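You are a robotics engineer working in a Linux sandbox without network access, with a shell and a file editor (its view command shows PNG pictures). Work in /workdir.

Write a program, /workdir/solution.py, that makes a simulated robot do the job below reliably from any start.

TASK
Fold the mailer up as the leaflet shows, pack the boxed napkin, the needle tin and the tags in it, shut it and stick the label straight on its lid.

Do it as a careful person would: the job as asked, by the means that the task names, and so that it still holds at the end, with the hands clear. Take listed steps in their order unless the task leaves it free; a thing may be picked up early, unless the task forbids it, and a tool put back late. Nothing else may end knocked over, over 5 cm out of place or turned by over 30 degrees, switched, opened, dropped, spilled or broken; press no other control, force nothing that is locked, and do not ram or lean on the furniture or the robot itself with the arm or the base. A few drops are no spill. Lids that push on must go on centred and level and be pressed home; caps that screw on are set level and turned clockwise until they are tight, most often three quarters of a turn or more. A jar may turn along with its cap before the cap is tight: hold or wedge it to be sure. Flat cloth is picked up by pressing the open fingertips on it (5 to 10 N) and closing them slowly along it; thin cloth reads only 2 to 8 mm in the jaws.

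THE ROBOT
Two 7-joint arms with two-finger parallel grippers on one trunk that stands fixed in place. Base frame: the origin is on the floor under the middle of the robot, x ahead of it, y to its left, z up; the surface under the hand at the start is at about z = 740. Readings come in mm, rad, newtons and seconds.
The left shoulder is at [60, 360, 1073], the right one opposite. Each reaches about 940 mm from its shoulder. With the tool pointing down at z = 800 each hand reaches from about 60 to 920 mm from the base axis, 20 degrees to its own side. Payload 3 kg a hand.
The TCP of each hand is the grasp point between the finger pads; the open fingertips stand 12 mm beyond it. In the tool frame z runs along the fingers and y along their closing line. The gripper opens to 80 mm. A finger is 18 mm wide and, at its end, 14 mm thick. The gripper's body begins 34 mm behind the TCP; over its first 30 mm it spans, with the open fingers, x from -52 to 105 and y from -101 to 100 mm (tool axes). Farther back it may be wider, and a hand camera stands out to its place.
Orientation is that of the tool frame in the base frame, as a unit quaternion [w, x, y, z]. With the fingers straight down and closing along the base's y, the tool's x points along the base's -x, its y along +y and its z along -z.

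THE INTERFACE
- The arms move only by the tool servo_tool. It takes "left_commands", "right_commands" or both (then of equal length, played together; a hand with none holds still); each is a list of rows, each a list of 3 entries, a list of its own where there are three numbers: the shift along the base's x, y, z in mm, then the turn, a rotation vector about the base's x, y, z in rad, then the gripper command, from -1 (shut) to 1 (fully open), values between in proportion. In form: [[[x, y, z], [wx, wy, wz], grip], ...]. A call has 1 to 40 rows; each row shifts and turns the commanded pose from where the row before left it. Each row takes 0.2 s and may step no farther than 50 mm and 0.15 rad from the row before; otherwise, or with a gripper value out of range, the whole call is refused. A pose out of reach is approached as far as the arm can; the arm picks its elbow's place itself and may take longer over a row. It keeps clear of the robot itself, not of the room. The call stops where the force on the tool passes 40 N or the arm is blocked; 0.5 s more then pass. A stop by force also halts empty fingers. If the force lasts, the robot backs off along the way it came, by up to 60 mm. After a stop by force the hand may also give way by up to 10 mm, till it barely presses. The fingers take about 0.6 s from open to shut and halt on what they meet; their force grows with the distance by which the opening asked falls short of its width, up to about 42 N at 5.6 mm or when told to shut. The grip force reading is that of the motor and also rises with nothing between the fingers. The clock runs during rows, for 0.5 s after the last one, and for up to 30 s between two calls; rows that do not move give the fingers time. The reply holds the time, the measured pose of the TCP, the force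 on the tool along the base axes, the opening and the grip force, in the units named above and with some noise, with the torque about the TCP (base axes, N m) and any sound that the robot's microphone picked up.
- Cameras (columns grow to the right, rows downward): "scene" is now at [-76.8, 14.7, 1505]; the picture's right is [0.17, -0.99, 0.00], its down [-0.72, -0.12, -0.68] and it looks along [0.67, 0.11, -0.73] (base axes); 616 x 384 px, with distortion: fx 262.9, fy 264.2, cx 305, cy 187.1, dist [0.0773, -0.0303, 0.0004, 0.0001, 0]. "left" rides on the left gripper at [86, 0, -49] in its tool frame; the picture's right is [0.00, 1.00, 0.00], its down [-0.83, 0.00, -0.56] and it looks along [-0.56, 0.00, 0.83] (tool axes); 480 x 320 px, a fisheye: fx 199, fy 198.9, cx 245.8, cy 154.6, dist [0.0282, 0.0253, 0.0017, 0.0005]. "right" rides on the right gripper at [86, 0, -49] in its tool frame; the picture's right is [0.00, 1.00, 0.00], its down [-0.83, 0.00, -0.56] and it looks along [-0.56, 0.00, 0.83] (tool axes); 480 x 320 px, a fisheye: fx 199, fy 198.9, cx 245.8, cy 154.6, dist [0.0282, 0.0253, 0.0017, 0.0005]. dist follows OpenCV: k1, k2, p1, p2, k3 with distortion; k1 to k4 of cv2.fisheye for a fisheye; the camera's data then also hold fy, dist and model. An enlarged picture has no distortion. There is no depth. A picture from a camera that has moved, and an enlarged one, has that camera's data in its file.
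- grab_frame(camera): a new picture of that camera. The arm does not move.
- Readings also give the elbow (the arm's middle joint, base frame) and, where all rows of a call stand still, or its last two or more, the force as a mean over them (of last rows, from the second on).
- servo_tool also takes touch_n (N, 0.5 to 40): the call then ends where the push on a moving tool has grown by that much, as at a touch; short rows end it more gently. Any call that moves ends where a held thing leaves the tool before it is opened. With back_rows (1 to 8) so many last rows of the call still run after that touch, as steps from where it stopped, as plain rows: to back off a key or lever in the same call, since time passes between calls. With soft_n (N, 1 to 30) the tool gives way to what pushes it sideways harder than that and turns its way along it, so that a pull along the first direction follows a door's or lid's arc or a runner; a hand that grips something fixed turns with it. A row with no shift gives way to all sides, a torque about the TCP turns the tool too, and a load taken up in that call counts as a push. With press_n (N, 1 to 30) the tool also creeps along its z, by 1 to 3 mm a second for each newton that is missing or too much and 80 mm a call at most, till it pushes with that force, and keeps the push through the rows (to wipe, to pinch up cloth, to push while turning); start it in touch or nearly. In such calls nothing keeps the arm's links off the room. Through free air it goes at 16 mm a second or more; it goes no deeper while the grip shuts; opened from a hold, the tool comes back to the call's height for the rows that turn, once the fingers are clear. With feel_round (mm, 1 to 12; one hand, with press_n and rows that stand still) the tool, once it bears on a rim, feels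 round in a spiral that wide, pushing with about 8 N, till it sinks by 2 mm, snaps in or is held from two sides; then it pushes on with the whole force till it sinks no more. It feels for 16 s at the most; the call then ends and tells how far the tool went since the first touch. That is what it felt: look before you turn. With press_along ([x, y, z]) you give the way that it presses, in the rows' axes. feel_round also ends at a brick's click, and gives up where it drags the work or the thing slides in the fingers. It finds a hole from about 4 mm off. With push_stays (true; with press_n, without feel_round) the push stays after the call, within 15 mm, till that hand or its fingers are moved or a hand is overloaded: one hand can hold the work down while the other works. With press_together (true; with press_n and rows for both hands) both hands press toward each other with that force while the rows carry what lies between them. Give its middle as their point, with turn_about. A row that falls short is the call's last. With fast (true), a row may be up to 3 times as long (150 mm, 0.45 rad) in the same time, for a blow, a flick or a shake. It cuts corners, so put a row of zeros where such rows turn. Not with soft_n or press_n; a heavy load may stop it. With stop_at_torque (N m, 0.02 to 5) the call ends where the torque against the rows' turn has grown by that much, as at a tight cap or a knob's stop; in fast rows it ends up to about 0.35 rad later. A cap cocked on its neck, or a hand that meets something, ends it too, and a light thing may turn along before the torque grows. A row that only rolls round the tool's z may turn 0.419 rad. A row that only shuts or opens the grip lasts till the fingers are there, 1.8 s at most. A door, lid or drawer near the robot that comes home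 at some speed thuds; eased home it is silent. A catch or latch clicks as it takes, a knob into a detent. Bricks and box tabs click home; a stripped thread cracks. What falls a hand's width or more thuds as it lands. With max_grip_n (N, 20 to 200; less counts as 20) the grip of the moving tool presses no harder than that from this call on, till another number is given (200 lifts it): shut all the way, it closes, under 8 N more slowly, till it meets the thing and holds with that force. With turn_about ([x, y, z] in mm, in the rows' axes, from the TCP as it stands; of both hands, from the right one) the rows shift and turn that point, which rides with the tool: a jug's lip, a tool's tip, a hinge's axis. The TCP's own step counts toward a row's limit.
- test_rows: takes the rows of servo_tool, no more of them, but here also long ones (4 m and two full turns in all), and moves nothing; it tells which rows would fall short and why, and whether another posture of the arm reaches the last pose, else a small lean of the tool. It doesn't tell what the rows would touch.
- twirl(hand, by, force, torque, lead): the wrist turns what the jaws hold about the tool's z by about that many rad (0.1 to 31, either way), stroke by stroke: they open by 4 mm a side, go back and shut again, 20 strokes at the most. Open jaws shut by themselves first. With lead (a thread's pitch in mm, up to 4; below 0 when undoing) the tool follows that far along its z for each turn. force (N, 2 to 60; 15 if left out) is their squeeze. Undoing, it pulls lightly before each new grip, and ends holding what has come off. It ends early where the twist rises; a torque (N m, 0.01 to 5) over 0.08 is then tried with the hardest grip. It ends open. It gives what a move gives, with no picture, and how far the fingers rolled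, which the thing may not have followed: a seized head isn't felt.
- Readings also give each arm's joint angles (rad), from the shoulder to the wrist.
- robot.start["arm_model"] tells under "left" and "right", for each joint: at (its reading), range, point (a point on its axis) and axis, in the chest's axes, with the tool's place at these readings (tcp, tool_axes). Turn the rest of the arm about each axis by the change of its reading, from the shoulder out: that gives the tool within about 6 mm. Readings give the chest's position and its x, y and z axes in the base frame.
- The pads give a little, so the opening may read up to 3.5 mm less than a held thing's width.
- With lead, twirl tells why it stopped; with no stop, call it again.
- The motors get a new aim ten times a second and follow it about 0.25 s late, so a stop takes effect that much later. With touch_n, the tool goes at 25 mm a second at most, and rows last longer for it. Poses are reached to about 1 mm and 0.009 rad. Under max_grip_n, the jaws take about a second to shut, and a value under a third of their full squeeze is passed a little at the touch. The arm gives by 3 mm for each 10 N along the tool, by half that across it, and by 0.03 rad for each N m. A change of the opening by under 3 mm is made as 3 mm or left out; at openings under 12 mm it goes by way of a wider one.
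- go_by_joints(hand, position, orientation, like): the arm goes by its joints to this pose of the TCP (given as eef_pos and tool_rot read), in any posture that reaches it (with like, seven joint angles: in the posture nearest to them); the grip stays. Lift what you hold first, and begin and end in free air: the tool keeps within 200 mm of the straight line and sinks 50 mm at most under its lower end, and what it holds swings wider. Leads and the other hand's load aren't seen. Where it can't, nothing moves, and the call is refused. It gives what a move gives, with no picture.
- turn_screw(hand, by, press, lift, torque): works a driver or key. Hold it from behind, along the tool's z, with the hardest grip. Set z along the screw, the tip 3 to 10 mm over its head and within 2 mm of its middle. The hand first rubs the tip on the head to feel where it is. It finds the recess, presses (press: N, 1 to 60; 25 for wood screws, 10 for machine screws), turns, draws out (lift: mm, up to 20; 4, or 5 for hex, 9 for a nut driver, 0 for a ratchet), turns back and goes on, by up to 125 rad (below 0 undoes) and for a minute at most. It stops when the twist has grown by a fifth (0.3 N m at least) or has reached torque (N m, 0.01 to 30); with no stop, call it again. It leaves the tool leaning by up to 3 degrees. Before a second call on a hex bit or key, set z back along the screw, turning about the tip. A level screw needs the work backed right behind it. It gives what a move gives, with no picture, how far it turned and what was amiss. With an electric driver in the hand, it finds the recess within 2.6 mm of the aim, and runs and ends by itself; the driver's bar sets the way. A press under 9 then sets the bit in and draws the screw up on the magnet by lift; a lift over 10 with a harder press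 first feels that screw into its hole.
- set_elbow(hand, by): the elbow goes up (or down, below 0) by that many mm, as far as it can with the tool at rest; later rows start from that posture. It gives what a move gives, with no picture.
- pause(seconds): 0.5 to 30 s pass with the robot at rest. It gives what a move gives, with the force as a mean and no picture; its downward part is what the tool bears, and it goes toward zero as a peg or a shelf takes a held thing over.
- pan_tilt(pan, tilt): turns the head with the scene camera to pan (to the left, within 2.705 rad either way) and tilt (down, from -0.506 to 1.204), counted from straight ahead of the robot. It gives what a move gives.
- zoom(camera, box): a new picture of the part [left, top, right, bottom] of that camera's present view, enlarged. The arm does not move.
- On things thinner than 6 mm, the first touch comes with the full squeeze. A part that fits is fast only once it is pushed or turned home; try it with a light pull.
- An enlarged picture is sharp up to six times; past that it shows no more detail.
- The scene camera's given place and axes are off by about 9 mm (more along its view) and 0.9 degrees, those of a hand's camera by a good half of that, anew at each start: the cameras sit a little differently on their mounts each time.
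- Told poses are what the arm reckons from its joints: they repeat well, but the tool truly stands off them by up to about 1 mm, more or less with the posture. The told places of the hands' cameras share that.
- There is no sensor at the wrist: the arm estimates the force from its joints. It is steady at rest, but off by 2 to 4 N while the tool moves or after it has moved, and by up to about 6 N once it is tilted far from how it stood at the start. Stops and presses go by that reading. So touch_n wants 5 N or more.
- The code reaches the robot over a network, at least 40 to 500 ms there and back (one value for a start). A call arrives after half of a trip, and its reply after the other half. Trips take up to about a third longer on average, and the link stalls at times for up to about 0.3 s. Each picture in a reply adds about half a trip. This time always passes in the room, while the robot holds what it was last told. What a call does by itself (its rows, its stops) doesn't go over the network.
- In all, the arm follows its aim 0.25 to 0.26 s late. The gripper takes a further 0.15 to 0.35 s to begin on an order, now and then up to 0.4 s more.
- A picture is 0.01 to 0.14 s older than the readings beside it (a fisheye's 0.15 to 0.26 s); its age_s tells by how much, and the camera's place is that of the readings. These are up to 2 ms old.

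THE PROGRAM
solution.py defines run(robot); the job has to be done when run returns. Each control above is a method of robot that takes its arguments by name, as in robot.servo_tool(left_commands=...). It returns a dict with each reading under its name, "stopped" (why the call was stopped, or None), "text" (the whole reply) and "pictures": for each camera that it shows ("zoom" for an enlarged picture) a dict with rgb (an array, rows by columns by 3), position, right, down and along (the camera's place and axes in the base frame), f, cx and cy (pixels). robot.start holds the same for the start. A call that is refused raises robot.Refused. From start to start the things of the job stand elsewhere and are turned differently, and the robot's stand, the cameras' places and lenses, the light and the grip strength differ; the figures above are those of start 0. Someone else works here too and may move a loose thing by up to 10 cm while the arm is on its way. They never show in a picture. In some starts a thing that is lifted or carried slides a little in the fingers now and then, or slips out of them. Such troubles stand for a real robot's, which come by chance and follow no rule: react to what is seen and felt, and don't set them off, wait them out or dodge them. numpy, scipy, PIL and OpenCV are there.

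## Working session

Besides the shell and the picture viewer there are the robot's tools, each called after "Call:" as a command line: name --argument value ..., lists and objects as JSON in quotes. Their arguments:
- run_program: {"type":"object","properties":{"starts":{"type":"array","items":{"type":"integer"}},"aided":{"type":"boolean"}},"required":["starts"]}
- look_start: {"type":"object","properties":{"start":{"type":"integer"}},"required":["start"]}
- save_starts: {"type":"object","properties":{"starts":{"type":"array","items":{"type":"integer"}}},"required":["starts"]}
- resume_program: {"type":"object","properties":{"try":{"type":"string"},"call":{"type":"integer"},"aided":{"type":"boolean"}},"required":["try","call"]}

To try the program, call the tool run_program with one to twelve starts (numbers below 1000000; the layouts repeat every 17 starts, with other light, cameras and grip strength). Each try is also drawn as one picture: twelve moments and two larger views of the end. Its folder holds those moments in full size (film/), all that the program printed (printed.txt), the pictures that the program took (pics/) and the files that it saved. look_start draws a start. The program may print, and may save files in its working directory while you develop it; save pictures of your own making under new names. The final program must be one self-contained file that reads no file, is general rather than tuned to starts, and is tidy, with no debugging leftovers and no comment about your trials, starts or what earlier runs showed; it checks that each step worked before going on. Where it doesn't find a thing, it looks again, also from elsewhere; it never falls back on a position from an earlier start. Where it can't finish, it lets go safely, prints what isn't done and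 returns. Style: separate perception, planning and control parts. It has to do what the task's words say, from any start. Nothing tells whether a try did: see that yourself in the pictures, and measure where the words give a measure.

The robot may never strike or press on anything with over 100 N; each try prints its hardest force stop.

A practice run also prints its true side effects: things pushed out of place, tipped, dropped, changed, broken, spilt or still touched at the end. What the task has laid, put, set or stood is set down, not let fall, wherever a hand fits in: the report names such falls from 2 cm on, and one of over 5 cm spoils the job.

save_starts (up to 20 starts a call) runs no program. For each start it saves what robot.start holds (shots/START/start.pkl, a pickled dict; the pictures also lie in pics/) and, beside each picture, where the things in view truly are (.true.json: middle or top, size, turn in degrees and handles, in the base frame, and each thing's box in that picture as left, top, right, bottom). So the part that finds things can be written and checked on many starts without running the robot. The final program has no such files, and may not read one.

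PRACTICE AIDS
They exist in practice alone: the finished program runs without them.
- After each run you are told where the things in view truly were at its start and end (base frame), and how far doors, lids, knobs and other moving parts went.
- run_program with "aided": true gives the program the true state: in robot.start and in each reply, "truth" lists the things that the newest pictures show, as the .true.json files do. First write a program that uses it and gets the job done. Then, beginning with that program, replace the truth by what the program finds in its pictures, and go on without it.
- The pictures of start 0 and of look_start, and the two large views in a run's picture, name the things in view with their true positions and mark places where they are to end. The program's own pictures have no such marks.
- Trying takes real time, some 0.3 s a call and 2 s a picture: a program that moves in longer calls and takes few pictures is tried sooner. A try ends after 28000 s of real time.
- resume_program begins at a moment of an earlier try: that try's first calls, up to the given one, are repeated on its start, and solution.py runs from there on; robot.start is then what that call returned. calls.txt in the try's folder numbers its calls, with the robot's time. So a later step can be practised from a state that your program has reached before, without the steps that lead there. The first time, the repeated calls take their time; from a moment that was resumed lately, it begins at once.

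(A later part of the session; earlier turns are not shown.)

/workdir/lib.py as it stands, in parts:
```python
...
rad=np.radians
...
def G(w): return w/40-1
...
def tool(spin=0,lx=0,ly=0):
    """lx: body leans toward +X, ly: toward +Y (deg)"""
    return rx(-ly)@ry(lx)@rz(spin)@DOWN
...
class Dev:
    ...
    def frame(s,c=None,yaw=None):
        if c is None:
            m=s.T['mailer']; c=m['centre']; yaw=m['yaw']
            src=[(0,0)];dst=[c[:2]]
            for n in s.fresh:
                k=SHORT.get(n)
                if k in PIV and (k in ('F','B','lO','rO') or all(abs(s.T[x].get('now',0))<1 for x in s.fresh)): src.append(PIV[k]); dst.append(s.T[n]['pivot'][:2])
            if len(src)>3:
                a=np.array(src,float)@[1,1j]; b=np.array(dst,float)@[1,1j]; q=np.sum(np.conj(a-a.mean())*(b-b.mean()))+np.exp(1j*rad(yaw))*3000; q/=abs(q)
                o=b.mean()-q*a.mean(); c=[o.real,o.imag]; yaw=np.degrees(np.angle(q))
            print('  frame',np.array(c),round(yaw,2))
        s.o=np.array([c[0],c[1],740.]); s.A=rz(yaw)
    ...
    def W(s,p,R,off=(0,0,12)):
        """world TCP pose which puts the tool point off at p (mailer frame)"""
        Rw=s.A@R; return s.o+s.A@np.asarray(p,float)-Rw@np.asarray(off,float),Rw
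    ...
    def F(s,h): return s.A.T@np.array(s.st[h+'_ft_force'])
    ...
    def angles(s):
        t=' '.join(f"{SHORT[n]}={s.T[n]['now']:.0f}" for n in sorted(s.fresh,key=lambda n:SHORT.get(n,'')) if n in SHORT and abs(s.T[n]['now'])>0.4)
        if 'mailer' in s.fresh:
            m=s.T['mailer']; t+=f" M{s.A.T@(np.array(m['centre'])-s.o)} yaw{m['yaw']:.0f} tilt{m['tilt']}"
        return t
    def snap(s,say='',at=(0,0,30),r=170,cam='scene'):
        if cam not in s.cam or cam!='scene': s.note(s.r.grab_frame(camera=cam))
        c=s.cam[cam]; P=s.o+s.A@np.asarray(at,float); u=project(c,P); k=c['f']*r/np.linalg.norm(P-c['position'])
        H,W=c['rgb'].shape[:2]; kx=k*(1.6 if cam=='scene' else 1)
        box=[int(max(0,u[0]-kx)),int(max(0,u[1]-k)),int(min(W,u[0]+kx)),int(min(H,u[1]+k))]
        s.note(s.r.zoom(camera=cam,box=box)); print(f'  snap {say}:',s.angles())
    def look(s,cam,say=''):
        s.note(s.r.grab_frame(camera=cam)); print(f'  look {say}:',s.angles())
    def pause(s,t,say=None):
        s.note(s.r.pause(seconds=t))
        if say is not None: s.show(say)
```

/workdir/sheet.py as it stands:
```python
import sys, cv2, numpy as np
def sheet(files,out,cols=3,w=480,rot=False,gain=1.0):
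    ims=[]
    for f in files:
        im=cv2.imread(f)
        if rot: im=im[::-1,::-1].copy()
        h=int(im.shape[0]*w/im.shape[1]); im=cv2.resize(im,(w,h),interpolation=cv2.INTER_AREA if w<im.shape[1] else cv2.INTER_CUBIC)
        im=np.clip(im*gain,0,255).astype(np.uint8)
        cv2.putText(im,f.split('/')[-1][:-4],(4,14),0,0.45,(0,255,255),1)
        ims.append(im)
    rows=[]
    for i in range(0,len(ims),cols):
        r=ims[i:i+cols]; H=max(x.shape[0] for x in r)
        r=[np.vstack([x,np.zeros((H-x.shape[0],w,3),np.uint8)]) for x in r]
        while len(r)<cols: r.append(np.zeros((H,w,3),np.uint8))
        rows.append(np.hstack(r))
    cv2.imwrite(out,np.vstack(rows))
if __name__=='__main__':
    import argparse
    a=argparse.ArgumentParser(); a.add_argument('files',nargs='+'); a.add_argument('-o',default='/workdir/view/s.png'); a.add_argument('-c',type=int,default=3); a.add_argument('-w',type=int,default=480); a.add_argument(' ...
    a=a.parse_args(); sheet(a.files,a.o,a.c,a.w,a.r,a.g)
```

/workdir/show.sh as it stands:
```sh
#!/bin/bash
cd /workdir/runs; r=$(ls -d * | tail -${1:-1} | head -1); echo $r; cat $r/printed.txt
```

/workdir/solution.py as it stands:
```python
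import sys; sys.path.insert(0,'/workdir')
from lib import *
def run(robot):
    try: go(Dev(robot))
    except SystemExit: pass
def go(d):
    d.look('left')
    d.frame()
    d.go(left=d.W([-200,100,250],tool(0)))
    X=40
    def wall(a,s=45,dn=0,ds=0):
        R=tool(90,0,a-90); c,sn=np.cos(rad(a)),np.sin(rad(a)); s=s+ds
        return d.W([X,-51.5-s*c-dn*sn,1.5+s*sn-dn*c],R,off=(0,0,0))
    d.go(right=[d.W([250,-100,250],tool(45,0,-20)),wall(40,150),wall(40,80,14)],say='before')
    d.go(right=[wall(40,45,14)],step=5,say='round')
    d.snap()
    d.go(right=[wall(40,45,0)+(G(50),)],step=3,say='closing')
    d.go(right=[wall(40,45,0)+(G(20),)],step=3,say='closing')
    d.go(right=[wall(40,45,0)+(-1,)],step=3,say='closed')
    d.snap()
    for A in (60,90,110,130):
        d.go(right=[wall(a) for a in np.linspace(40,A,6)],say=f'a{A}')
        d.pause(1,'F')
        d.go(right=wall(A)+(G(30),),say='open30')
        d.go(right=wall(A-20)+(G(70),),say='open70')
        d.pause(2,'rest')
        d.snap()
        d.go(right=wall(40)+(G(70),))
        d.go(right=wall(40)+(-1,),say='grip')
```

Call:
resume_program --try "015_start14" --call 4 --aided true

```text
start 14: the program ran to its end; ended at 17 s after 5 calls; force stops 0; side effects: none; picture: runs/016_start14/film.png
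truly, at the start (base frame, mm): mailer middle [555.0, 323.0, 741.0], turned -88.0 degrees; boxed napkin middle [770.0, -152.0, 754.0], turned 21.0 degrees; mailer inside top [559.0, 323.0, 743.0], turned -88.0 degrees; needle tin middle [750.0, -244.0, 754.0], turned 14.0 degrees; tags middle [841.0, -212.0, 754.0], turned 23.0 degrees; label middle [739.0, -62.0, 821.0], turned 19.0 degrees; label feeder middle [724.0, -19.0, 783.0], turned 19.0 degrees; mailer front wall middle [471.0, 320.0, 741.0], turned to -0.0 degrees (shut 90.0, open 0.0); order board middle [755.0, -110.0, 743.0], turned 19.0 degrees; mailer right front ear middle [477.0, 212.0, 741.0], turned to -0.0 degrees (shut 90.0, open 0.0); mailer right outer wall middle [560.0, 202.0, 741.0], turned to -0.0 degrees (shut 90.0, open 0.0); mailer left front ear middle [468.0, 427.0, 741.0], turned to -0.0 degrees (shut 90.0, open 0.0); mailer right wall top middle [561.0, 166.0, 741.0], turned to -0.0 degrees (shut 90.0, open 0.0); mailer right inner wall middle [562.0, 131.0, 741.0], turned to -0.0 degrees (shut 90.0, open 0.0); mailer left outer wall middle [550.0, 444.0, 741.0], turned to -0.0 degrees (shut 90.0, open 0.0); mailer back wall middle [639.0, 326.0, 741.0], turned to -0.0 degrees (shut 90.0, open 0.0)
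truly, at the end (base frame, mm): mailer middle [485.0, 320.0, 742.0], turned -88.0 degrees; boxed napkin middle [770.0, -152.0, 754.0], turned 21.0 degrees; mailer inside top [489.0, 320.0, 743.0], turned -88.0 degrees; tags middle [841.0, -212.0, 754.0], turned 23.0 degrees; label middle [739.0, -62.0, 821.0], turned 19.0 degrees; mailer right front ear middle [407.0, 209.0, 741.0], turned to 0.0 degrees (shut 90.0, open 0.0); mailer front wall middle [402.0, 317.0, 741.0], turned to -0.0 degrees (shut 90.0, open 0.0); mailer right outer wall middle [490.0, 199.0, 742.0], turned to 0.0 degrees (shut 90.0, open 0.0); mailer right wall top middle [491.0, 163.0, 742.0], turned to -0.0 degrees (shut 90.0, open 0.0); mailer right inner wall middle [493.0, 128.0, 742.0], turned to -0.0 degrees (shut 90.0, open 0.0); mailer left front ear middle [399.0, 425.0, 741.0], turned to 0.0 degrees (shut 90.0, open 0.0); mailer right back ear middle [572.0, 216.0, 742.0], turned to 0.0 degrees (shut 90.0, open 0.0); mailer left back ear middle [564.0, 431.0, 742.0], turned to 0.0 degrees (shut 90.0, open 0.0); mailer left inner wall middle [478.0, 512.0, 742.0], turned to 0.0 degrees (shut 90.0, open 0.0); mailer left wall top middle [480.0, 477.0, 742.0], turned to 0.0 degrees (shut 90.0, open 0.0); mailer left lid wing middle [648.0, 427.0, 742.0], turned to 0.0 degrees (shut 90.0, open 0.0)
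truly, parts that move: mailer front wall turns from 90 (shut) to 0 (open) degrees: -0 at the start, -0 to -0 on the way, -0 at the end; mailer right front ear turns from 90 (shut) to 0 (open) degrees: -0 at the start, -0 to -0 on the way, 0 at the end; mailer right outer wall turns from 90 (shut) to 0 (open) degrees: -0 at the start, -0 to -0 on the way, 0 at the end; mailer left front ear turns from 90 (shut) to 0 (open) degrees: -0 at the start, -0 to -0 on the way, 0 at the end; mailer right wall top turns from 90 (shut) to 0 (open) degrees: -0 at the start, -0 to -0 on the way, -0 at the end; mailer right inner wall turns from 90 (shut) to 0 (open) degrees: -0 at the start, -0 to -0 on the way, -0 at the end; mailer left outer wall turns from 90 (shut) to 0 (open) degrees: -0 at the start, -0 to -0 on the way, 0 at the end; mailer back wall turns from 90 (shut) to 0 (open) degrees: -0 at the start, -0 to -0 on the way, -0 at the end
  look :  M[485. 320. 742.] yaw-88 tilt0
  frame [485.3 320. ] -87.88
    ! ['right hand out of reach, approached as far as the arm can: row 14 (row 14: the arm would meet the other arm; short by 35.0 mm and 0.122 rad)']
before         t=16 | r tip[  96.7 -141.1  133.8] lag[0. 0. 0.] F[ 1.7 -0.3  0.5] w80.0/0 |  M[-0.  -0.3  2. ] yaw-88 tilt0
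ABORT          t=16 | l tip[-199.6   99.5  249.8] lag[ 0.5 -0.5 -0.2] F[0.4 0.1 0.7] w80.0/0 | r tip[  96.7 -141.1  133.8] lag[0. 0. 0.] F[ 1.7 -0.3  0.5] w80.0/0 |  M[-0.  -0.3  2. ] yaw-88 tilt0
  snap :  M[-0.  -0.3  2. ] yaw-88 tilt0
```

```bash
cd /workdir; python3 - <<'EOF'
s=open('solution.py').read()
s=s.replace("""    d.go(left=d.W([-200,100,250],tool(0)))
""","""    R=tool(-90,0,0)
    d.go(left=[d.W([-240,20,60],R)+(G(40),),d.W([-240,20,10],R)])
    d.go(left=d.W([-240,20,1.2],R),step=3,say='behind')
    d.go(left=d.W([-232+200,20,1.2],R),step=6,say='pushed')
    d.go(left=[d.W([-240+200,20,10],R),d.W([-150,100,250],tool(0))])
    d.look('left'); d.frame()
""").replace("d.W([250,-100,250],tool(45,0,-20)),","")
open('solution.py','w').write(s)
EOF
```

```text
(no output)
```

Call:
resume_program --try "015_start14" --call 4 --aided true

```text
start 14: the program ran to its end; ended at 90 s after 46 calls; force stops 0; side effects: none; picture: runs/017_start14/film.png
truly, at the start (base frame, mm): mailer middle [555.0, 323.0, 741.0], turned -88.0 degrees; boxed napkin middle [770.0, -152.0, 754.0], turned 21.0 degrees; mailer inside top [559.0, 323.0, 743.0], turned -88.0 degrees; needle tin middle [750.0, -244.0, 754.0], turned 14.0 degrees; tags middle [841.0, -212.0, 754.0], turned 23.0 degrees; label middle [739.0, -62.0, 821.0], turned 19.0 degrees; label feeder middle [724.0, -19.0, 783.0], turned 19.0 degrees; mailer front wall middle [471.0, 320.0, 741.0], turned to -0.0 degrees (shut 90.0, open 0.0); order board middle [755.0, -110.0, 743.0], turned 19.0 degrees; mailer right front ear middle [477.0, 212.0, 741.0], turned to -0.0 degrees (shut 90.0, open 0.0); mailer right outer wall middle [560.0, 202.0, 741.0], turned to -0.0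 degrees (shut 90.0, open 0.0); mailer left front ear middle [468.0, 427.0, 741.0], turned to -0.0 degrees (shut 90.0, open 0.0); mailer right wall top middle [561.0, 166.0, 741.0], turned to -0.0 degrees (shut 90.0, open 0.0); mailer right inner wall middle [562.0, 131.0, 741.0], turned to -0.0 degrees (shut 90.0, open 0.0); mailer left outer wall middle [550.0, 444.0, 741.0], turned to -0.0 degrees (shut 90.0, open 0.0); mailer back wall middle [639.0, 326.0, 741.0], turned to -0.0 degrees (shut 90.0, open 0.0)
truly, at the end (base frame, mm): mailer middle [564.0, 137.0, 743.0], turned -80.0 degrees; boxed napkin middle [777.0, -173.0, 754.0], turned 19.0 degrees; mailer inside top [568.0, 138.0, 744.0], turned -80.0 degrees; needle tin middle [754.0, -264.0, 754.0], turned 12.0 degrees; tags middle [847.0, -236.0, 754.0], turned 21.0 degrees; label middle [749.0, -82.0, 821.0], turned 17.0 degrees; mailer front wall middle [481.0, 123.0, 743.0], turned to -0.0 degrees (shut 90.0, open 0.0); mailer right front ear middle [501.0, 17.0, 744.0], turned to 0.0 degrees (shut 90.0, open 0.0); mailer right outer wall middle [585.0, 18.0, 746.0], turned to 2.8 degrees (shut 90.0, open 0.0); mailer left front ear middle [464.0, 229.0, 742.0], turned to 0.6 degrees (shut 90.0, open 0.0); mailer right wall top middle [591.0, -17.0, 748.0], turned to -0.0 degrees (shut 90.0, open 0.0); mailer right inner wall middle [597.0, -51.0, 750.0], turned to -0.0 degrees (shut 90.0, open 0.0); mailer left outer wall middle [543.0, 257.0, 742.0], turned to 0.6 degrees (shut 90.0, open 0.0); mailer back wall middle [647.0, 152.0, 743.0], turned to -0.1 degrees (shut 90.0, open 0.0); mailer right back ear middle [664.0, 46.0, 744.0], turned to 0.0 degrees (shut 90.0, open 0.0); mailer left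 wall top middle [537.0, 292.0, 742.0], turned to 0.7 degrees (shut 90.0, open 0.0)
truly, parts that move: mailer front wall turns from 90 (shut) to 0 (open) degrees: -0 at the start, -0.1 to 11.3 on the way, -0 at the end; mailer right front ear turns from 90 (shut) to 0 (open) degrees: -0 at the start, -0 to -0 on the way, 0 at the end; mailer right outer wall turns from 90 (shut) to 0 (open) degrees: -0 at the start, -0.5 to 4.5 on the way, 2.8 at the end; mailer left front ear turns from 90 (shut) to 0 (open) degrees: -0 at the start, -0 to 0.6 on the way, 0.6 at the end; mailer right wall top turns from 90 (shut) to 0 (open) degrees: -0 at the start, -0 to -0 on the way, -0 at the end; mailer right inner wall turns from 90 (shut) to 0 (open) degrees: -0 at the start, -0 to -0 on the way, -0 at the end; mailer left outer wall turns from 90 (shut) to 0 (open) degrees: -0 at the start, -0 to 0.6 on the way, 0.6 at the end; mailer back wall turns from 90 (shut) to 0 (open) degrees: -0 at the start, -0.1 to 4.2 on the way, -0.1 at the end
           t=58 | l tip[-334.4  111.8  250. ] lag[-1.5 -1.4  0. ] F[-0.3  0.1  1.6] w40.0/0 | r tip[ 39.3 -61.7  33. ] lag[-0.7  1.   0.5] F[1.1 0.2 0.9] w70.4/0 | lO=0 lT=1 rO=2 M[-3. 45.  4.] yaw-80 tilt1
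  snap : lO=0 lT=1 rO=2 M[-3. 45.  4.] yaw-80 tilt1
grip           t=61 | r tip[ 39.1 -75.5  23.7] lag[-0.9  1.3  1. ] F[ 1.7 -0.3  1. ] w0.0/28 | lO=0 lT=1 rO=2 M[-3. 45.  4.] yaw-80 tilt1
a110           t=64 | r tip[ 39.2 -39.6  33.3] lag[-0.9  0.7  0.8] F[-1.7  0.3  0.6] w0.0/28 | lO=0 lT=1 rO=2 M[-3. 45.  4.] yaw-80 tilt1
F              t=65 | l tip[-334.4  111.8  250. ] lag[-1.5 -1.4  0. ] F[ 0.1 -0.2  1. ] w40.0/0 | r tip[ 39.4 -39.4  33.1] lag[-0.6  0.8  0.6] F[-1.5  0.4  0.6] w0.0/28 | lO=0 lT=1 rO=2 M[-3. 45.  4.] yaw-80 tilt1
open30         t=67 | r tip[ 39.4 -39.5  33.1] lag[-0.7  0.7  0.6] F[-1.5  0.4  0.6] w30.1/0 | lO=0 lT=1 rO=2 M[-3. 45.  4.] yaw-80 tilt1
open70         t=68 | r tip[ 39.1 -50.1  35. ] lag[-1.   1.4  0.5] F[ 0.1  0.2 -0.7] w70.4/0 | lO=0 lT=1 rO=2 M[-3. 45.  4.] yaw-80 tilt1
rest           t=70 | l tip[-334.4  111.7  250. ] lag[-1.5 -1.5  0. ] F[ 0.1 -0.   0.7] w40.0/0 | r tip[ 38.7 -50.4  35.1] lag[-1.4  1.1  0.6] F[-0.2  0.3 -0.4] w70.4/0 | lO=0 lT=1 rO=2 M[-3. 45.  4.] yaw-80 tilt1
  snap : lO=0 lT=1 rO=2 M[-3. 45.  4.] yaw-80 tilt1
grip           t=74 | r tip[ 38.7 -76.4  23.8] lag[-1.2  0.4  1.1] F[1.  0.  0.8] w0.0/25 | lO=0 lT=1 rO=2 M[-3. 45.  4.] yaw-80 tilt1
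a130           t=78 | r tip[ 39.7 -30.1  27.9] lag[-0.2  0.2  1.1] F[-1.3 -0.4  0.4] w0.0/25 | lO=1 lT=1 lfe=1 rO=3 M[-3. 45.  2.] yaw-80 tilt1
F              t=80 | l tip[-334.5  111.8  250. ] lag[-1.6 -1.4  0. ] F[ 1.1 -0.1 -0.4] w40.0/0 | r tip[ 39.6 -30.   27.6] lag[-0.4  0.2  0.8] F[-1.7 -0.2  0.1] w0.0/25 | lO=1 lT=1 lfe=1 rO=4 M[-3. 45.  2.] yaw-80 tilt1
open30         t=81 | r tip[ 39.6 -30.   27.7] lag[-0.4  0.3  0.9] F[-1.5 -0.3  0.3] w30.1/0 | lO=1 lT=1 lfe=1 rO=4 M[-3. 45.  2.] yaw-80 tilt0
open70         t=82 | r tip[ 39.5 -39.2  33.1] lag[-0.5  1.   0.6] F[-0.4  0.4 -0.4] w70.1/0 | lO=1 lT=1 lfe=1 rO=3 M[-3. 45.  3.] yaw-80 tilt1
rest           t=85 | l tip[-334.4  111.8  250. ] lag[-1.5 -1.4  0. ] F[ 0.2 -0.3  0. ] w40.0/0 | r tip[ 39.1 -39.3  33.3] lag[-0.9  1.   0.8] F[-0.1  0.4 -0.4] w70.1/0 | lO=1 lT=1 lfe=1 rO=3 M[-3. 45.  3.] yaw-80 tilt1
  snap : lO=1 lT=1 lfe=1 rO=3 M[-3. 45.  3.] yaw-80 tilt1
grip           t=90 | r tip[ 39.5 -76.5  23. ] lag[-0.5  0.3  0.4] F[ 1.3 -1.   0.7] w0.0/28 | lO=1 lT=1 lfe=1 rO=3 M[-3. 45.  3.] yaw-80 tilt1
```

```bash
cd /workdir; ./show.sh | head -14 | cut -c1-200; cd runs/017_start14; cat calls.txt | head -14; python3 /workdir/sheet.py $(ls pics/*.png | head -7) -w 420 -c 3 -g 1.2
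```

```text
017_start14
  look :  M[485. 320. 742.] yaw-88 tilt0
  frame [485.3 320. ] -87.88
behind         t=15 | l tip[-240.2   19.4    1.2] lag[-0.2 -0.6  0. ] F[-0.3  0.5  0. ] w40.0/0 |  M[-0.  -0.3  2. ] yaw-88 tilt0
pushed         t=23 | l tip[-39.2  16.3   1.3] lag[-7.1 -3.6  0.1] F[-14.1  -6.4   1.1] w39.0/0 |  M[196.1  27.5   2. ] yaw-81 tilt0
  look : lI=1 lT=1 M[194.1  27.6   1. ] yaw-81 tilt0
  frame [520. 127. 741.] -81.0
before         t=30 | r tip[  39.4 -112.3   34.9] lag[-0.6  0.3  0.4] F[ 1.8 -1.3  0.5] w80.0/0 | lT=1 M[0. 0. 1.] yaw-81 tilt0
round          t=32 | r tip[ 40.  -84.6  12.8] lag[0.  1.2 0.8] F[ 1.4 -1.   0.1] w80.0/0 | lT=1 M[0. 0. 1.] yaw-81 tilt0
  snap : lT=1 M[0. 0. 1.] yaw-81 tilt0
closing        t=34 | r tip[ 38.8 -75.4  23.9] lag[-1.3  1.4  1.2] F[ 0.9 -1.1 -0.9] w50.2/0 | B=1 lT=1 M[-1.  19.4  6. ] yaw-80 tilt2
closing        t=36 | r tip[ 39.1 -75.6  23. ] lag[-0.9  1.2  0.3] F[ 0.8 -0.8 -0.4] w20.2/0 | B=2 lT=1 rO=-0 M[-2.2 30.7 11. ] yaw-80 tilt4
closed         t=37 | r tip[ 39.2 -75.3  23.2] lag[-0.8  1.4  0.5] F[ 0.7 -0.1  0.1] w4.2/36 | B=3 F=10 lT=1 rO=4 M[-2.7 33.8  7. ] yaw-80 tilt4
  snap : B=3 F=10 lT=1 rO=4 M[-2.7 33.8  7. ] yaw-80 tilt4
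1 3.4 s servo_tool
2 4.6 s servo_tool
3 8.4 s servo_tool
4 10.2 s servo_tool
5 10.3 s grab_frame
6 14.0 s servo_tool
7 15.2 s servo_tool
8 22.8 s servo_tool
9 26.1 s servo_tool
10 26.2 s grab_frame
11 30.3 s servo_tool
12 32.3 s servo_tool
13 32.4 s grab_frame
14 32.6 s zoom
```

View /workdir/view/s.png

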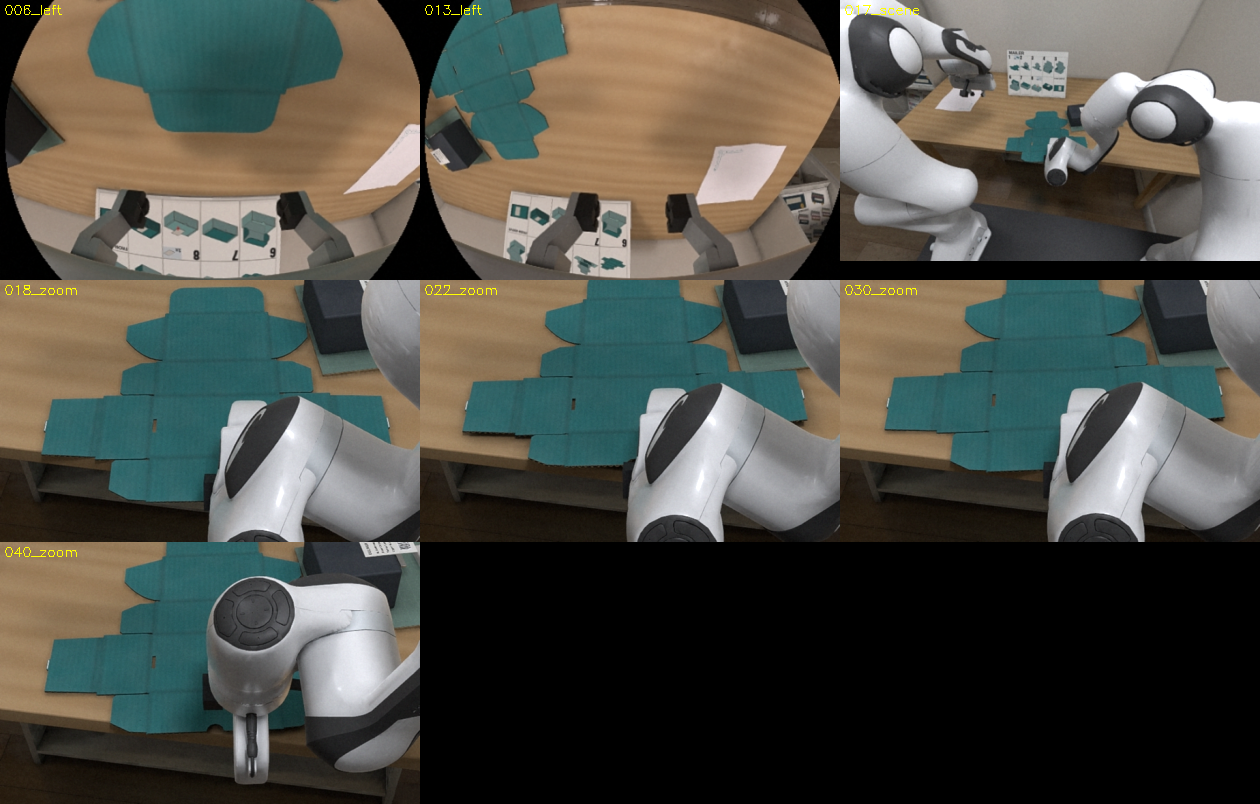

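```bash
cd /workdir; cat > solution.py <<'EOF'
import sys; sys.path.insert(0,'/workdir')
from lib import *
def run(robot):
    try: go(Dev(robot))
    except SystemExit: pass
def go(d):
    d.look('left')
    d.frame()
    RL=tool(-90,-35,0)
    d.go(left=[d.W([-60,10,80],RL)+(-1,),d.W([-60,10,14],RL)])
    d.go(left=d.W([-60,10,3],RL),step=2,say='hold')
    X=45
    def wall(a,s=45,dn=0,ds=0):
        R=tool(90,0,a-90); c,sn=np.cos(rad(a)),np.sin(rad(a)); s=s+ds
        return d.W([X,-51.5-s*c-dn*sn,1.5+s*sn-dn*c],R,off=(0,0,0))
    d.go(right=[wall(40,150),wall(40,80,14)],say='before')
    d.go(right=[wall(40,45,14)],step=5,say='round')
    d.snap()
    d.go(right=[wall(40,45,0)+(G(40),)],step=3,say='closing')
    d.go(right=[wall(40,45,0)+(-1,)],step=3,say='closed')
    for A in (40,60,90,110,130):
        d.go(right=[wall(a) for a in np.linspace(40,A,6)],say=f'a{A}')
        d.pause(1)
        print(d.F('right'),d.st['right_wrist_torque'])
        d.go(right=wall(A)+(G(30),),say='open30')
        d.go(right=wall(max(A-30,40),45,12)+(1,),say='open80')
        d.pause(2); print('rest',d.angles())
        d.go(right=wall(40)+(G(70),))
        d.go(right=wall(40)+(-1,),say='grip')
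    d.snap()
EOF
```

```text
(no output)
```

Call:
resume_program --try "017_start14" --call 9 --aided true

```text
start 14: the program ran to its end; ended at 84 s after 34 calls; force stops 1, the hardest at 40 N; side effects: mailer is still touched; mailer front is still touched; mailer left front ear is still touched; picture: runs/018_start14/film.png
truly, at the start (base frame, mm): mailer middle [555.0, 323.0, 741.0], turned -88.0 degrees; boxed napkin middle [770.0, -152.0, 754.0], turned 21.0 degrees; mailer inside top [559.0, 323.0, 743.0], turned -88.0 degrees; needle tin middle [750.0, -244.0, 754.0], turned 14.0 degrees; tags middle [841.0, -212.0, 754.0], turned 23.0 degrees; label middle [739.0, -62.0, 821.0], turned 19.0 degrees; label feeder middle [724.0, -19.0, 783.0], turned 19.0 degrees; mailer front wall middle [471.0, 320.0, 741.0], turned to -0.0 degrees (shut 90.0, open 0.0); order board middle [755.0, -110.0, 743.0], turned 19.0 degrees; mailer right front ear middle [477.0, 212.0, 741.0], turned to -0.0 degrees (shut 90.0, open 0.0); mailer right outer wall middle [560.0, 202.0, 741.0], turned to -0.0 degrees (shut 90.0, open 0.0); mailer left front ear middle [468.0, 427.0, 741.0], turned to -0.0 degrees (shut 90.0, open 0.0); mailer right wall top middle [561.0, 166.0, 741.0], turned to -0.0 degrees (shut 90.0, open 0.0); mailer right inner wall middle [562.0, 131.0, 741.0], turned to -0.0 degrees (shut 90.0, open 0.0); mailer left outer wall middle [550.0, 444.0, 741.0], turned to -0.0 degrees (shut 90.0, open 0.0); mailer back wall middle [639.0, 326.0, 741.0], turned to -0.0 degrees (shut 90.0, open 0.0)
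truly, at the end (base frame, mm): mailer middle [530.0, 125.0, 742.0], turned -71.0 degrees; boxed napkin middle [777.0, -173.0, 754.0], turned 19.0 degrees; mailer inside top [534.0, 127.0, 743.0], turned -71.0 degrees; needle tin middle [754.0, -264.0, 754.0], turned 12.0 degrees; tags middle [847.0, -236.0, 754.0], turned 21.0 degrees; label middle [749.0, -82.0, 821.0], turned 17.0 degrees; mailer front wall middle [478.0, 107.0, 773.0], turned to 83.5 degrees (shut 90.0, open 0.0); mailer left outer wall middle [490.0, 240.0, 742.0], turned to 0.0 degrees (shut 90.0, open 0.0); mailer right front ear middle [513.0, 6.0, 772.0], turned to 0.0 degrees (shut 90.0, open 0.0); mailer left back ear middle [573.0, 254.0, 742.0], turned to 1.3 degrees (shut 90.0, open 0.0); mailer left wall top middle [479.0, 274.0, 742.0], turned to -0.1 degrees (shut 90.0, open 0.0); mailer left front ear middle [428.0, 192.0, 770.0], turned to -59.9 degrees (shut 90.0, open 0.0); mailer back wall middle [609.0, 153.0, 742.0], turned to 0.0 degrees (shut 90.0, open 0.0); mailer right outer wall middle [570.0, 11.0, 742.0], turned to 0.3 degrees (shut 90.0, open 0.0); mailer left inner wall middle [467.0, 307.0, 742.0], turned to 0.1 degrees (shut 90.0, open 0.0); mailer right wall top middle [581.0, -23.0, 742.0], turned to -0.1 degrees (shut 90.0, open 0.0)
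truly, parts that move: mailer front wall turns from 90 (shut) to 0 (open) degrees: -0 at the start, -0 to 103.5 on the way, 83.5 at the end; mailer right front ear turns from 90 (shut) to 0 (open) degrees: -0 at the start, -0 to -0 on the way, 0 at the end; mailer right outer wall turns from 90 (shut) to 0 (open) degrees: -0 at the start, -0.1 to 0.5 on the way, 0.3 at the end; mailer left front ear turns from 90 (shut) to 0 (open) degrees: -0 at the start, -80 to 1.3 on the way, -59.9 at the end; mailer right wall top turns from 90 (shut) to 0 (open) degrees: -0 at the start, -0.2 to -0 on the way, -0.1 at the end; mailer right inner wall turns from 90 (shut) to 0 (open) degrees: -0 at the start, -0 to -0 on the way, 0 at the end; mailer left outer wall turns from 90 (shut) to 0 (open) degrees: -0 at the start, -0 to 2.6 on the way, 0 at the end; mailer back wall turns from 90 (shut) to 0 (open) degrees: -0 at the start, -0 to 0.1 on the way, 0 at the end
lI=0 lbe=1 lfe=1 M[1.5 2.8 1. ] yaw-79 tilt0
rest F=18 lI=0 lbe=1 lfe=1 M[1.5 2.8 1. ] yaw-79 tilt0
grip           t=53 | r tip[ 45.  -76.4  24.6] lag[-0.1  0.3  1.8] F[ 1.2 -0.7  2.8] w2.9/36 | F=38 lI=0 lbe=1 lfe=1 M[1.6 3.8 1. ] yaw-79 tilt0
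a60            t=54 | r tip[ 44.2 -68.3  32.2] lag[-0.8 -0.5  2. ] F[ 1.4 -1.1  4.4] w2.9/36 | F=56 lI=0 lbe=1 lfe=-20 M[1.6 3.8 1. ] yaw-79 tilt0
[ 1.5 -1.   4.1] [-0.23, -0.59, 0.26]
open30         t=58 | r tip[ 44.5 -68.2  31.5] lag[-0.6 -0.5  1.3] F[ 1.4 -1.6 -2.2] w30.1/1 | F=42 lbe=1 lfe=-5 M[1.6 3.8 2. ] yaw-79 tilt0
open80         t=59 | r tip[ 45.  -84.4  14.3] lag[0.  0.1 0.8] F[ 1.8 -0.4  0.7] w80.0/0 | F=28 lbe=1 lfe=-5 M[1.6 3.8 1. ] yaw-79 tilt0
rest F=28 lbe=1 lfe=-5 M[1.6 3.8 1. ] yaw-79 tilt0
grip           t=65 | r tip[ 44.5 -76.6  24.7] lag[-0.5  0.2  1.9] F[ 1.5 -0.7  2.7] w2.9/36 | F=38 lbe=1 lfe=-5 M[1.6 3.8 1. ] yaw-79 tilt0
a90            t=68 | r tip[ 44.6 -55.5  33.5] lag[-0.4 -4.3 -1. ] F[  3.1 -11.7  -1.2] w10.9/36 | F=64 lbe=1 lfe=-18 M[-3.4 10.7  2. ] yaw-73 tilt0
[  3.2 -11.4  -0.9] [0.28, -0.92, 0.87]
open30         t=71 | r tip[ 45.7 -52.3  33.3] lag[ 0.7 -0.8 -1.2] F[ 2.4 -2.7 -2.9] w30.4/2 | F=59 lO=2 lbe=1 lfe=-12 M[-2.7  8.5  4. ] yaw-73 tilt1
open80         t=72 | r tip[ 44.6 -77.8  25.1] lag[-0.4  0.6  1. ] F[ 0.6 -0.3 -0.9] w80.0/0 | F=33 lW=1 lbe=1 lfe=-8 M[-2.7  8.5  1. ] yaw-73 tilt0
rest F=33 lW=1 lbe=1 lfe=-8 M[-2.7  8.5  1. ] yaw-73 tilt0
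grip           t=78 | r tip[ 44.4 -74.6  27. ] lag[-0.6  2.   4.1] F[1.8 0.5 6.6] w3.8/36 | F=36 lW=1 lbe=1 lfe=-8 M[-2.7  8.5  1. ] yaw-73 tilt0
a110           t=80 | r tip[ 42.3 -36.2  42. ] lag[-2.7  3.7  9.6] F[-2.9  2.8 16.7] w5.4/36 | F=103 lbe=1 lfe=-80 M[1.3 1.8 1. ] yaw-72 tilt0
[-3.1  3.1 16.4] [-0.04, -0.43, 0.67]
    ! ["right hand out of reach, approached as far as the arm can: row 1 (row 1: the arm can't take that pose from this posture; short by 0.0 mm and 0.07 rad)", 'stopped in row 1 (left hand): the force on the tool passed its limit at 40 N (the readings are from after the stop); the commanded pose is now the measured one']
open30         t=84 | r tip[ 43.5 -35.6  40.4] lag[0. 0. 0.] F[-0.2 -2.1  0.6] w30.4/1 | F=84 lbe=1 lfe=-58 M[2.4 8.7 2. ] yaw-71 tilt0
ABORT          t=84 | l tip[-62.6  12.    8.4] lag[-2.6  2.   5.4] F[-1.  -1.9 -1. ] w0.0/28 | r tip[ 43.5 -35.6  40.4] lag[0. 0. 0.] F[-0.2 -2.1  0.6] w30.4/1 | F=84 lbe=1 lfe=-58 M[2.4 8.7 2. ] yaw-71 tilt0
  snap : F=84 lbe=1 lfe=-60 M[3.5 9.6 1. ] yaw-71 tilt0
```

```bash
cd /workdir; ./show.sh | head -20 | cut -c1-200
```

```text
018_start14
  look : lI=1 lT=1 M[520. 127. 741.] yaw-81 tilt0
  frame [520. 127. 741.] -81.0
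hold           t=32 | l tip[-59.6  10.6   8. ] lag[0.4 0.5 5. ] F[ 1.  -1.2 11.1] w0.0/28 | lI=1 M[0. 0. 1.] yaw-81 tilt0
before         t=35 | r tip[  44.8 -113.6   34.9] lag[-0.2 -1.   0.4] F[ 0.7 -1.9 -0.2] w80.0/0 | lI=1 M[0. 0. 1.] yaw-81 tilt0
round          t=37 | r tip[ 45.5 -85.6  12.9] lag[0.5 0.2 0.9] F[ 0.4 -2.4 -0.2] w80.0/0 | lI=1 M[0. 0. 1.] yaw-81 tilt0
  snap : lI=1 M[0. 0. 1.] yaw-81 tilt0
closing        t=40 | r tip[ 45.  -77.2  22.3] lag[ 0.  -0.4 -0.4] F[ 1.2 -4.8 -2.9] w41.0/1 | F=13 lI=1 lO=3 lbe=2 lfe=1 M[0.6 4.  5. ] yaw-79 tilt3
closed         t=41 | r tip[ 44.5 -76.3  24.5] lag[-0.5  0.4  1.7] F[ 0.2 -2.1  1.2] w2.6/36 | F=38 lI=0 lbe=1 lfe=1 rO=0 M[1.5 2.8 1. ] yaw-79 tilt0
a40            t=43 | r tip[ 44.4 -76.5  24.3] lag[-0.6  0.2  1.5] F[-0.4 -1.5  2. ] w2.9/36 | F=38 lI=0 lbe=1 lfe=1 rO=0 M[1.5 2.8 1. ] yaw-79 tilt0
[-0.4 -1.5  2. ] [-0.14, -0.28, 0.23]
open30         t=46 | r tip[ 44.8 -77.1  22.8] lag[-0.2 -0.3  0.1] F[ 2.3 -2.  -1.8] w29.8/1 | F=24 lI=0 lbe=1 lfe=1 M[1.5 2.8 1. ] yaw-79 tilt0
open80         t=47 | r tip[ 44.8 -84.7  14.4] lag[-0.2 -0.3  0.9] F[1.7 0.1 1.8] w80.0/0 | F=18 lI=0 lbe=1 lfe=1 M[1.5 2.8 1. ] yaw-79 tilt0
rest F=18 lI=0 lbe=1 lfe=1 M[1.5 2.8 1. ] yaw-79 tilt0
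grip           t=53 | r tip[ 45.  -76.4  24.6] lag[-0.1  0.3  1.8] F[ 1.2 -0.7  2.8] w2.9/36 | F=38 lI=0 lbe=1 lfe=1 M[1.6 3.8 1. ] yaw-79 tilt0
a60            t=54 | r tip[ 44.2 -68.3  32.2] lag[-0.8 -0.5  2. ] F[ 1.4 -1.1  4.4] w2.9/36 | F=56 lI=0 lbe=1 lfe=-20 M[1.6 3.8 1. ] yaw-79 tilt0
[ 1.5 -1.   4.1] [-0.23, -0.59, 0.26]
open30         t=58 | r tip[ 44.5 -68.2  31.5] lag[-0.6 -0.5  1.3] F[ 1.4 -1.6 -2.2] w30.1/1 | F=42 lbe=1 lfe=-5 M[1.6 3.8 2. ] yaw-79 tilt0
open80         t=59 | r tip[ 45.  -84.4  14.3] lag[0.  0.1 0.8] F[ 1.8 -0.4  0.7] w80.0/0 | F=28 lbe=1 lfe=-5 M[1.6 3.8 1. ] yaw-79 tilt0
rest F=28 lbe=1 lfe=-5 M[1.6 3.8 1. ] yaw-79 tilt0
```

```bash
cd /workdir; cat runs/018_start14/calls.txt | sed -n 9,22p; cat > solution.py <<'EOF'
import sys; sys.path.insert(0,'/workdir')
from lib import *
def run(robot):
    try: go(Dev(robot))
    except SystemExit: pass
def go(d):
    d.look('scene')
    d.frame()
    RL=tool(-90,-35,0)
    d.go(left=[d.W([-60,10,30],RL),d.W([-250,50,200],RL)])
    X=44
    def wall(a,s=45,dn=0,ds=0):
        R=tool(90,0,a-90); c,sn=np.cos(rad(a)),np.sin(rad(a)); s=s+ds
        return d.W([X,-51.5-s*c-dn*sn,1.5+s*sn-dn*c],R,off=(0,0,0))
    d.snap()
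    a0=40
    for A,hold in ((60,1),(90,1),(90,10),(110,1),(130,1),(140,1)):
        d.go(right=[wall(a) for a in np.linspace(a0,A,6)],say=f'a{A}')
        d.pause(hold)
        print(d.F('right'),d.st['right_wrist_torque'],d.angles())
        d.go(right=wall(A)+(G(25),))
        d.go(right=wall(A*0.7)+(1,),ang=0.08)
        print('rest',d.angles())
        d.pause(5); print('rest',d.angles())
        a0=max(40,d.T['mailer front wall']['now']); d.frame()
        d.go(right=wall(a0)+(G(30),))
        d.go(right=wall(a0)+(-1,))
    d.go(right=wall(a0)+(1,))
    d.pause(30); print('rest',d.angles())
    d.snap()
EOF
```

```text
9 26.1 s servo_tool
10 26.2 s grab_frame
11 29.7 s servo_tool
12 31.6 s servo_tool
13 35.4 s servo_tool
14 37.4 s servo_tool
15 37.5 s grab_frame
16 37.7 s zoom
17 39.5 s servo_tool
18 40.8 s servo_tool
19 42.6 s servo_tool
20 44.3 s pause
21 45.5 s servo_tool
22 47.0 s servo_tool
```

Call:
resume_program --try "018_start14" --call 18 --aided true

```text
start 14: the program ran to its end; ended at 137 s after 40 calls; force stops 1, the hardest at 40 N; side effects: mailer front is still touched; picture: runs/019_start14/film.png
truly, at the start (base frame, mm): mailer middle [555.0, 323.0, 741.0], turned -88.0 degrees; boxed napkin middle [770.0, -152.0, 754.0], turned 21.0 degrees; mailer inside top [559.0, 323.0, 743.0], turned -88.0 degrees; needle tin middle [750.0, -244.0, 754.0], turned 14.0 degrees; tags middle [841.0, -212.0, 754.0], turned 23.0 degrees; label middle [739.0, -62.0, 821.0], turned 19.0 degrees; label feeder middle [724.0, -19.0, 783.0], turned 19.0 degrees; mailer front wall middle [471.0, 320.0, 741.0], turned to -0.0 degrees (shut 90.0, open 0.0); order board middle [755.0, -110.0, 743.0], turned 19.0 degrees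; mailer right front ear middle [477.0, 212.0, 741.0], turned to -0.0 degrees (shut 90.0, open 0.0); mailer right outer wall middle [560.0, 202.0, 741.0], turned to -0.0 degrees (shut 90.0, open 0.0); mailer left front ear middle [468.0, 427.0, 741.0], turned to -0.0 degrees (shut 90.0, open 0.0); mailer right wall top middle [561.0, 166.0, 741.0], turned to -0.0 degrees (shut 90.0, open 0.0); mailer right inner wall middle [562.0, 131.0, 741.0], turned to -0.0 degrees (shut 90.0, open 0.0); mailer left outer wall middle [550.0, 444.0, 741.0], turned to -0.0 degrees (shut 90.0, open 0.0); mailer back wall middle [639.0, 326.0, 741.0], turned to -0.0 degrees (shut 90.0, open 0.0)
truly, at the end (base frame, mm): mailer middle [551.0, 133.0, 743.0], turned -80.0 degrees; boxed napkin middle [777.0, -173.0, 754.0], turned 19.0 degrees; mailer inside top [555.0, 134.0, 744.0], turned -80.0 degrees; label middle [749.0, -82.0, 821.0], turned 17.0 degrees; mailer front wall middle [521.0, 128.0, 768.0], turned to 129.3 degrees (shut 90.0, open 0.0); mailer right front ear middle [538.0, 22.0, 767.0], turned to 0.0 degrees (shut 90.0, open 0.0); mailer right outer wall middle [572.0, 14.0, 743.0], turned to 0.1 degrees (shut 90.0, open 0.0); mailer right wall top middle [578.0, -22.0, 743.0], turned to 0.0 degrees (shut 90.0, open 0.0); mailer back wall middle [634.0, 147.0, 742.0], turned to 1.1 degrees (shut 90.0, open 0.0); mailer right back ear middle [651.0, 41.0, 742.0], turned to 0.6 degrees (shut 90.0, open 0.0); mailer left front ear middle [502.0, 234.0, 767.0], turned to 0.2 degrees (shut 90.0, open 0.0); mailer right inner wall middle [584.0, -56.0, 743.0], turned to -0.0 degrees (shut 90.0, open 0.0); mailer left outer wall middle [530.0, 252.0, 743.0], turned to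 0.2 degrees (shut 90.0, open 0.0); mailer left back ear middle [614.0, 253.0, 742.0], turned to 0.8 degrees (shut 90.0, open 0.0); mailer lid middle [715.0, 161.0, 742.0], turned to 0.0 degrees (shut 90.0, open 0.0); mailer right lid wing middle [732.0, 62.0, 742.0], turned to 0.2 degrees (shut 90.0, open 0.0)
truly, parts that move: mailer front wall turns from 90 (shut) to 0 (open) degrees: -0 at the start, -0 to 129.5 on the way, 129.3 at the end; mailer right front ear turns from 90 (shut) to 0 (open) degrees: -0 at the start, -0 to -0 on the way, 0 at the end; mailer right outer wall turns from 90 (shut) to 0 (open) degrees: -0 at the start, -0.1 to 0.8 on the way, 0.1 at the end; mailer left front ear turns from 90 (shut) to 0 (open) degrees: -0 at the start, -0 to 1.3 on the way, 0.2 at the end; mailer right wall top turns from 90 (shut) to 0 (open) degrees: -0 at the start, -0.2 to -0 on the way, 0 at the end; mailer right inner wall turns from 90 (shut) to 0 (open) degrees: -0 at the start, -0.2 to -0 on the way, -0 at the end; mailer left outer wall turns from 90 (shut) to 0 (open) degrees: -0 at the start, -0.1 to 2.6 on the way, 0.2 at the end; mailer back wall turns from 90 (shut) to 0 (open) degrees: -0 at the start, -0 to 1.4 on the way, 1.1 at the end
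 2.1 2. ] yaw-78 tilt0
[ 1.  -1.6  8.1] [-0.25, -0.48, 0.17] F=58 lfe=1 rO=1 rbe=1 M[2.7 2.1 2. ] yaw-78 tilt0
rest F=29 lfe=1 rbe=1 M[ 3.3 -0.   2. ] yaw-78 tilt0
rest F=29 lfe=1 rbe=1 M[ 3.3 -0.   2. ] yaw-78 tilt0
  frame [524.  123.2] -78.31
a90            t=62 | r tip[ 43.6 -52.4  34.3] lag[-0.4 -0.8 -0.2] F[ 0.6 -2.5  3.4] w2.6/35 | F=90 lbe=1 lfe=1 rbe=1 M[ 0.2 -0.   1. ] yaw-79 tilt0
[ 0.5 -1.6  2.3] [0.16, -0.09, -0.03] F=90 lbe=1 lfe=1 rbe=1 M[ 0.2 -0.   1. ] yaw-79 tilt0
rest F=47 lI=0 lfe=1 rbe=1 M[-0.4 21.5  2. ] yaw-78 tilt0
rest F=47 lI=0 lfe=1 rbe=1 M[-0.4 21.5  2. ] yaw-78 tilt0
  frame [544.8 127.6] -78.22
a90            t=77 | r tip[ 44.1 -52.4  34.6] lag[ 0.1 -0.8  0.1] F[ 1.2 -1.1 -0.4] w2.6/36 | F=89 lbe=1 lfe=1 rbe=1 M[0.8 1.1 2. ] yaw-79 tilt0
[ 1.3 -2.2  2. ] [-0.13, -0.11, 0.16] F=90 lbe=1 lfe=1 rbe=1 M[0.6 0.1 2. ] yaw-79 tilt0
rest F=52 lfe=1 rbe=1 M[0.1 2.2 2. ] yaw-79 tilt0
rest F=52 lfe=1 rbe=1 M[0.1 2.2 2. ] yaw-79 tilt0
  frame [546.6 127.8] -78.67
a110           t=103 | r tip[ 44.  -40.5  32.1] lag[ 0.  -0.2 -0.4] F[-1.6  0.2  1.1] w2.6/35 | F=109 lbe=1 lfe=1 rbe=1 M[-0.1  0.4  2. ] yaw-79 tilt0
[-0.2 -0.8  1.2] [0.15, 0.03, -0.09] F=110 lbe=1 lfe=1 rbe=1 M[-0.1  0.4  2. ] yaw-79 tilt0
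rest F=60 lfe=1 rbe=1 M[-1.9  1.8  2. ] yaw-79 tilt0
rest F=60 lfe=1 rbe=1 M[-1.9  1.8  2. ] yaw-79 tilt0
  frame [548.4 129.6] -79.21
a130           t=119 | r tip[ 42.9 -30.5  27.6] lag[-1.  -0.1  0.7] F[-2.4 -1.1  2. ] w2.6/36 | B=1 F=129 lbe=1 lfe=0 rbe=1 M[-1.3  0.9  3. ] yaw-80 tilt1
[-2.9 -2.2  5.1] [0.08, -0.16, -0.18] B=1 F=129 lbe=1 lfe=0 rbe=1 M[-0.3  0.7  3. ] yaw-80 tilt1
rest F=72 lbe=1 lfe=0 rbe=1 M[-2.1  2.   2. ] yaw-80 tilt0
rest F=72 lbe=1 lfe=0 rbe=1 M[-2.1  2.   2. ] yaw-80 tilt0
  frame [550.4 132. ] -79.91
    ! ['right hand out of reach, approached as far as the arm can: row 11 (row 11: the arm is stretched; short by 5.0 mm and 0.105 rad)', 'stopped in row 11 (right hand): the force on the tool passed its limit at 40 N (the readings are from after the stop); the commanded pose is now the measured one']
a140           t=136 | r tip[ 42.8 -30.3  27.9] lag[0. 0. 0.] F[-3.4 -1.4 -1.5] w2.6/36 | B=1 F=129 lbe=1 rbe=1 M[-0.9  0.8  2. ] yaw-80 tilt1
ABORT          t=136 | l tip[-249.7   17.9  195.6] lag[ 0.  -0.9 -4.4] F[ 0.5 -2.3 -0.3] w0.0/28 | r tip[ 42.8 -30.3  27.9] lag[0. 0. 0.] F[-3.4 -1.4 -1.5] w2.6/36 | B=1 F=129 lbe=1 rbe=1 M[-0.9  0.8  2. ] yaw-80 tilt1
  snap : B=1 F=130 lbe=1 rbe=1 M[-0.9  0.8  2. ] yaw-80 tilt1
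```

```bash
cd /workdir
cat > solution.py <<'EOF'
import sys; sys.path.insert(0,'/workdir')
from lib import *
def run(robot):
    try: go(Dev(robot))
    except SystemExit: pass
def go(d):
    d.look('scene')
    d.frame()
    RL=tool(-90,-35,0)
    d.go(left=[d.W([-60,10,30],RL),d.W([-250,50,200],RL)])
    X=44
    def wall(a,s=45,dn=0,ds=0):
        R=tool(90,0,a-90); c,sn=np.cos(rad(a)),np.sin(rad(a)); s=s+ds
        return d.W([X,-51.5-s*c-dn*sn,1.5+s*sn-dn*c],R,off=(0,0,0))
    d.snap()
    a0=40
    F=lambda: d.T['mailer front wall']['now']
    for A,hold in ((90,0),(90,0),(90,0),(90,0),(90,20),(90,30),(90,60),(120,0),(120,30),(40,0),(40,20),(90,0)):
        d.go(right=[wall(a) for a in np.linspace(a0,A,6)[1:]])
        m=F()
        while hold>0: d.pause(min(hold,30)); hold-=30
        d.go(right=[wall(A)+(G(25),),wall(max(45,A*0.62),50)+(1,)],ang=0.08)
        r=F(); d.pause(1); print(f"t={d.st['time']:.0f} max {m} rest {r} {F()}")
        a0=max(40,F()); d.frame()
        d.go(right=[wall(a0)+(G(30),),wall(a0)+(-1,)])
        d.pause(0.5)
EOF
sed -i "s/            print('  frame',np.array(c),round(yaw,2))/            s.fr=(np.array(c),round(yaw,2))/" lib.py
```

```text
(no output)
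```

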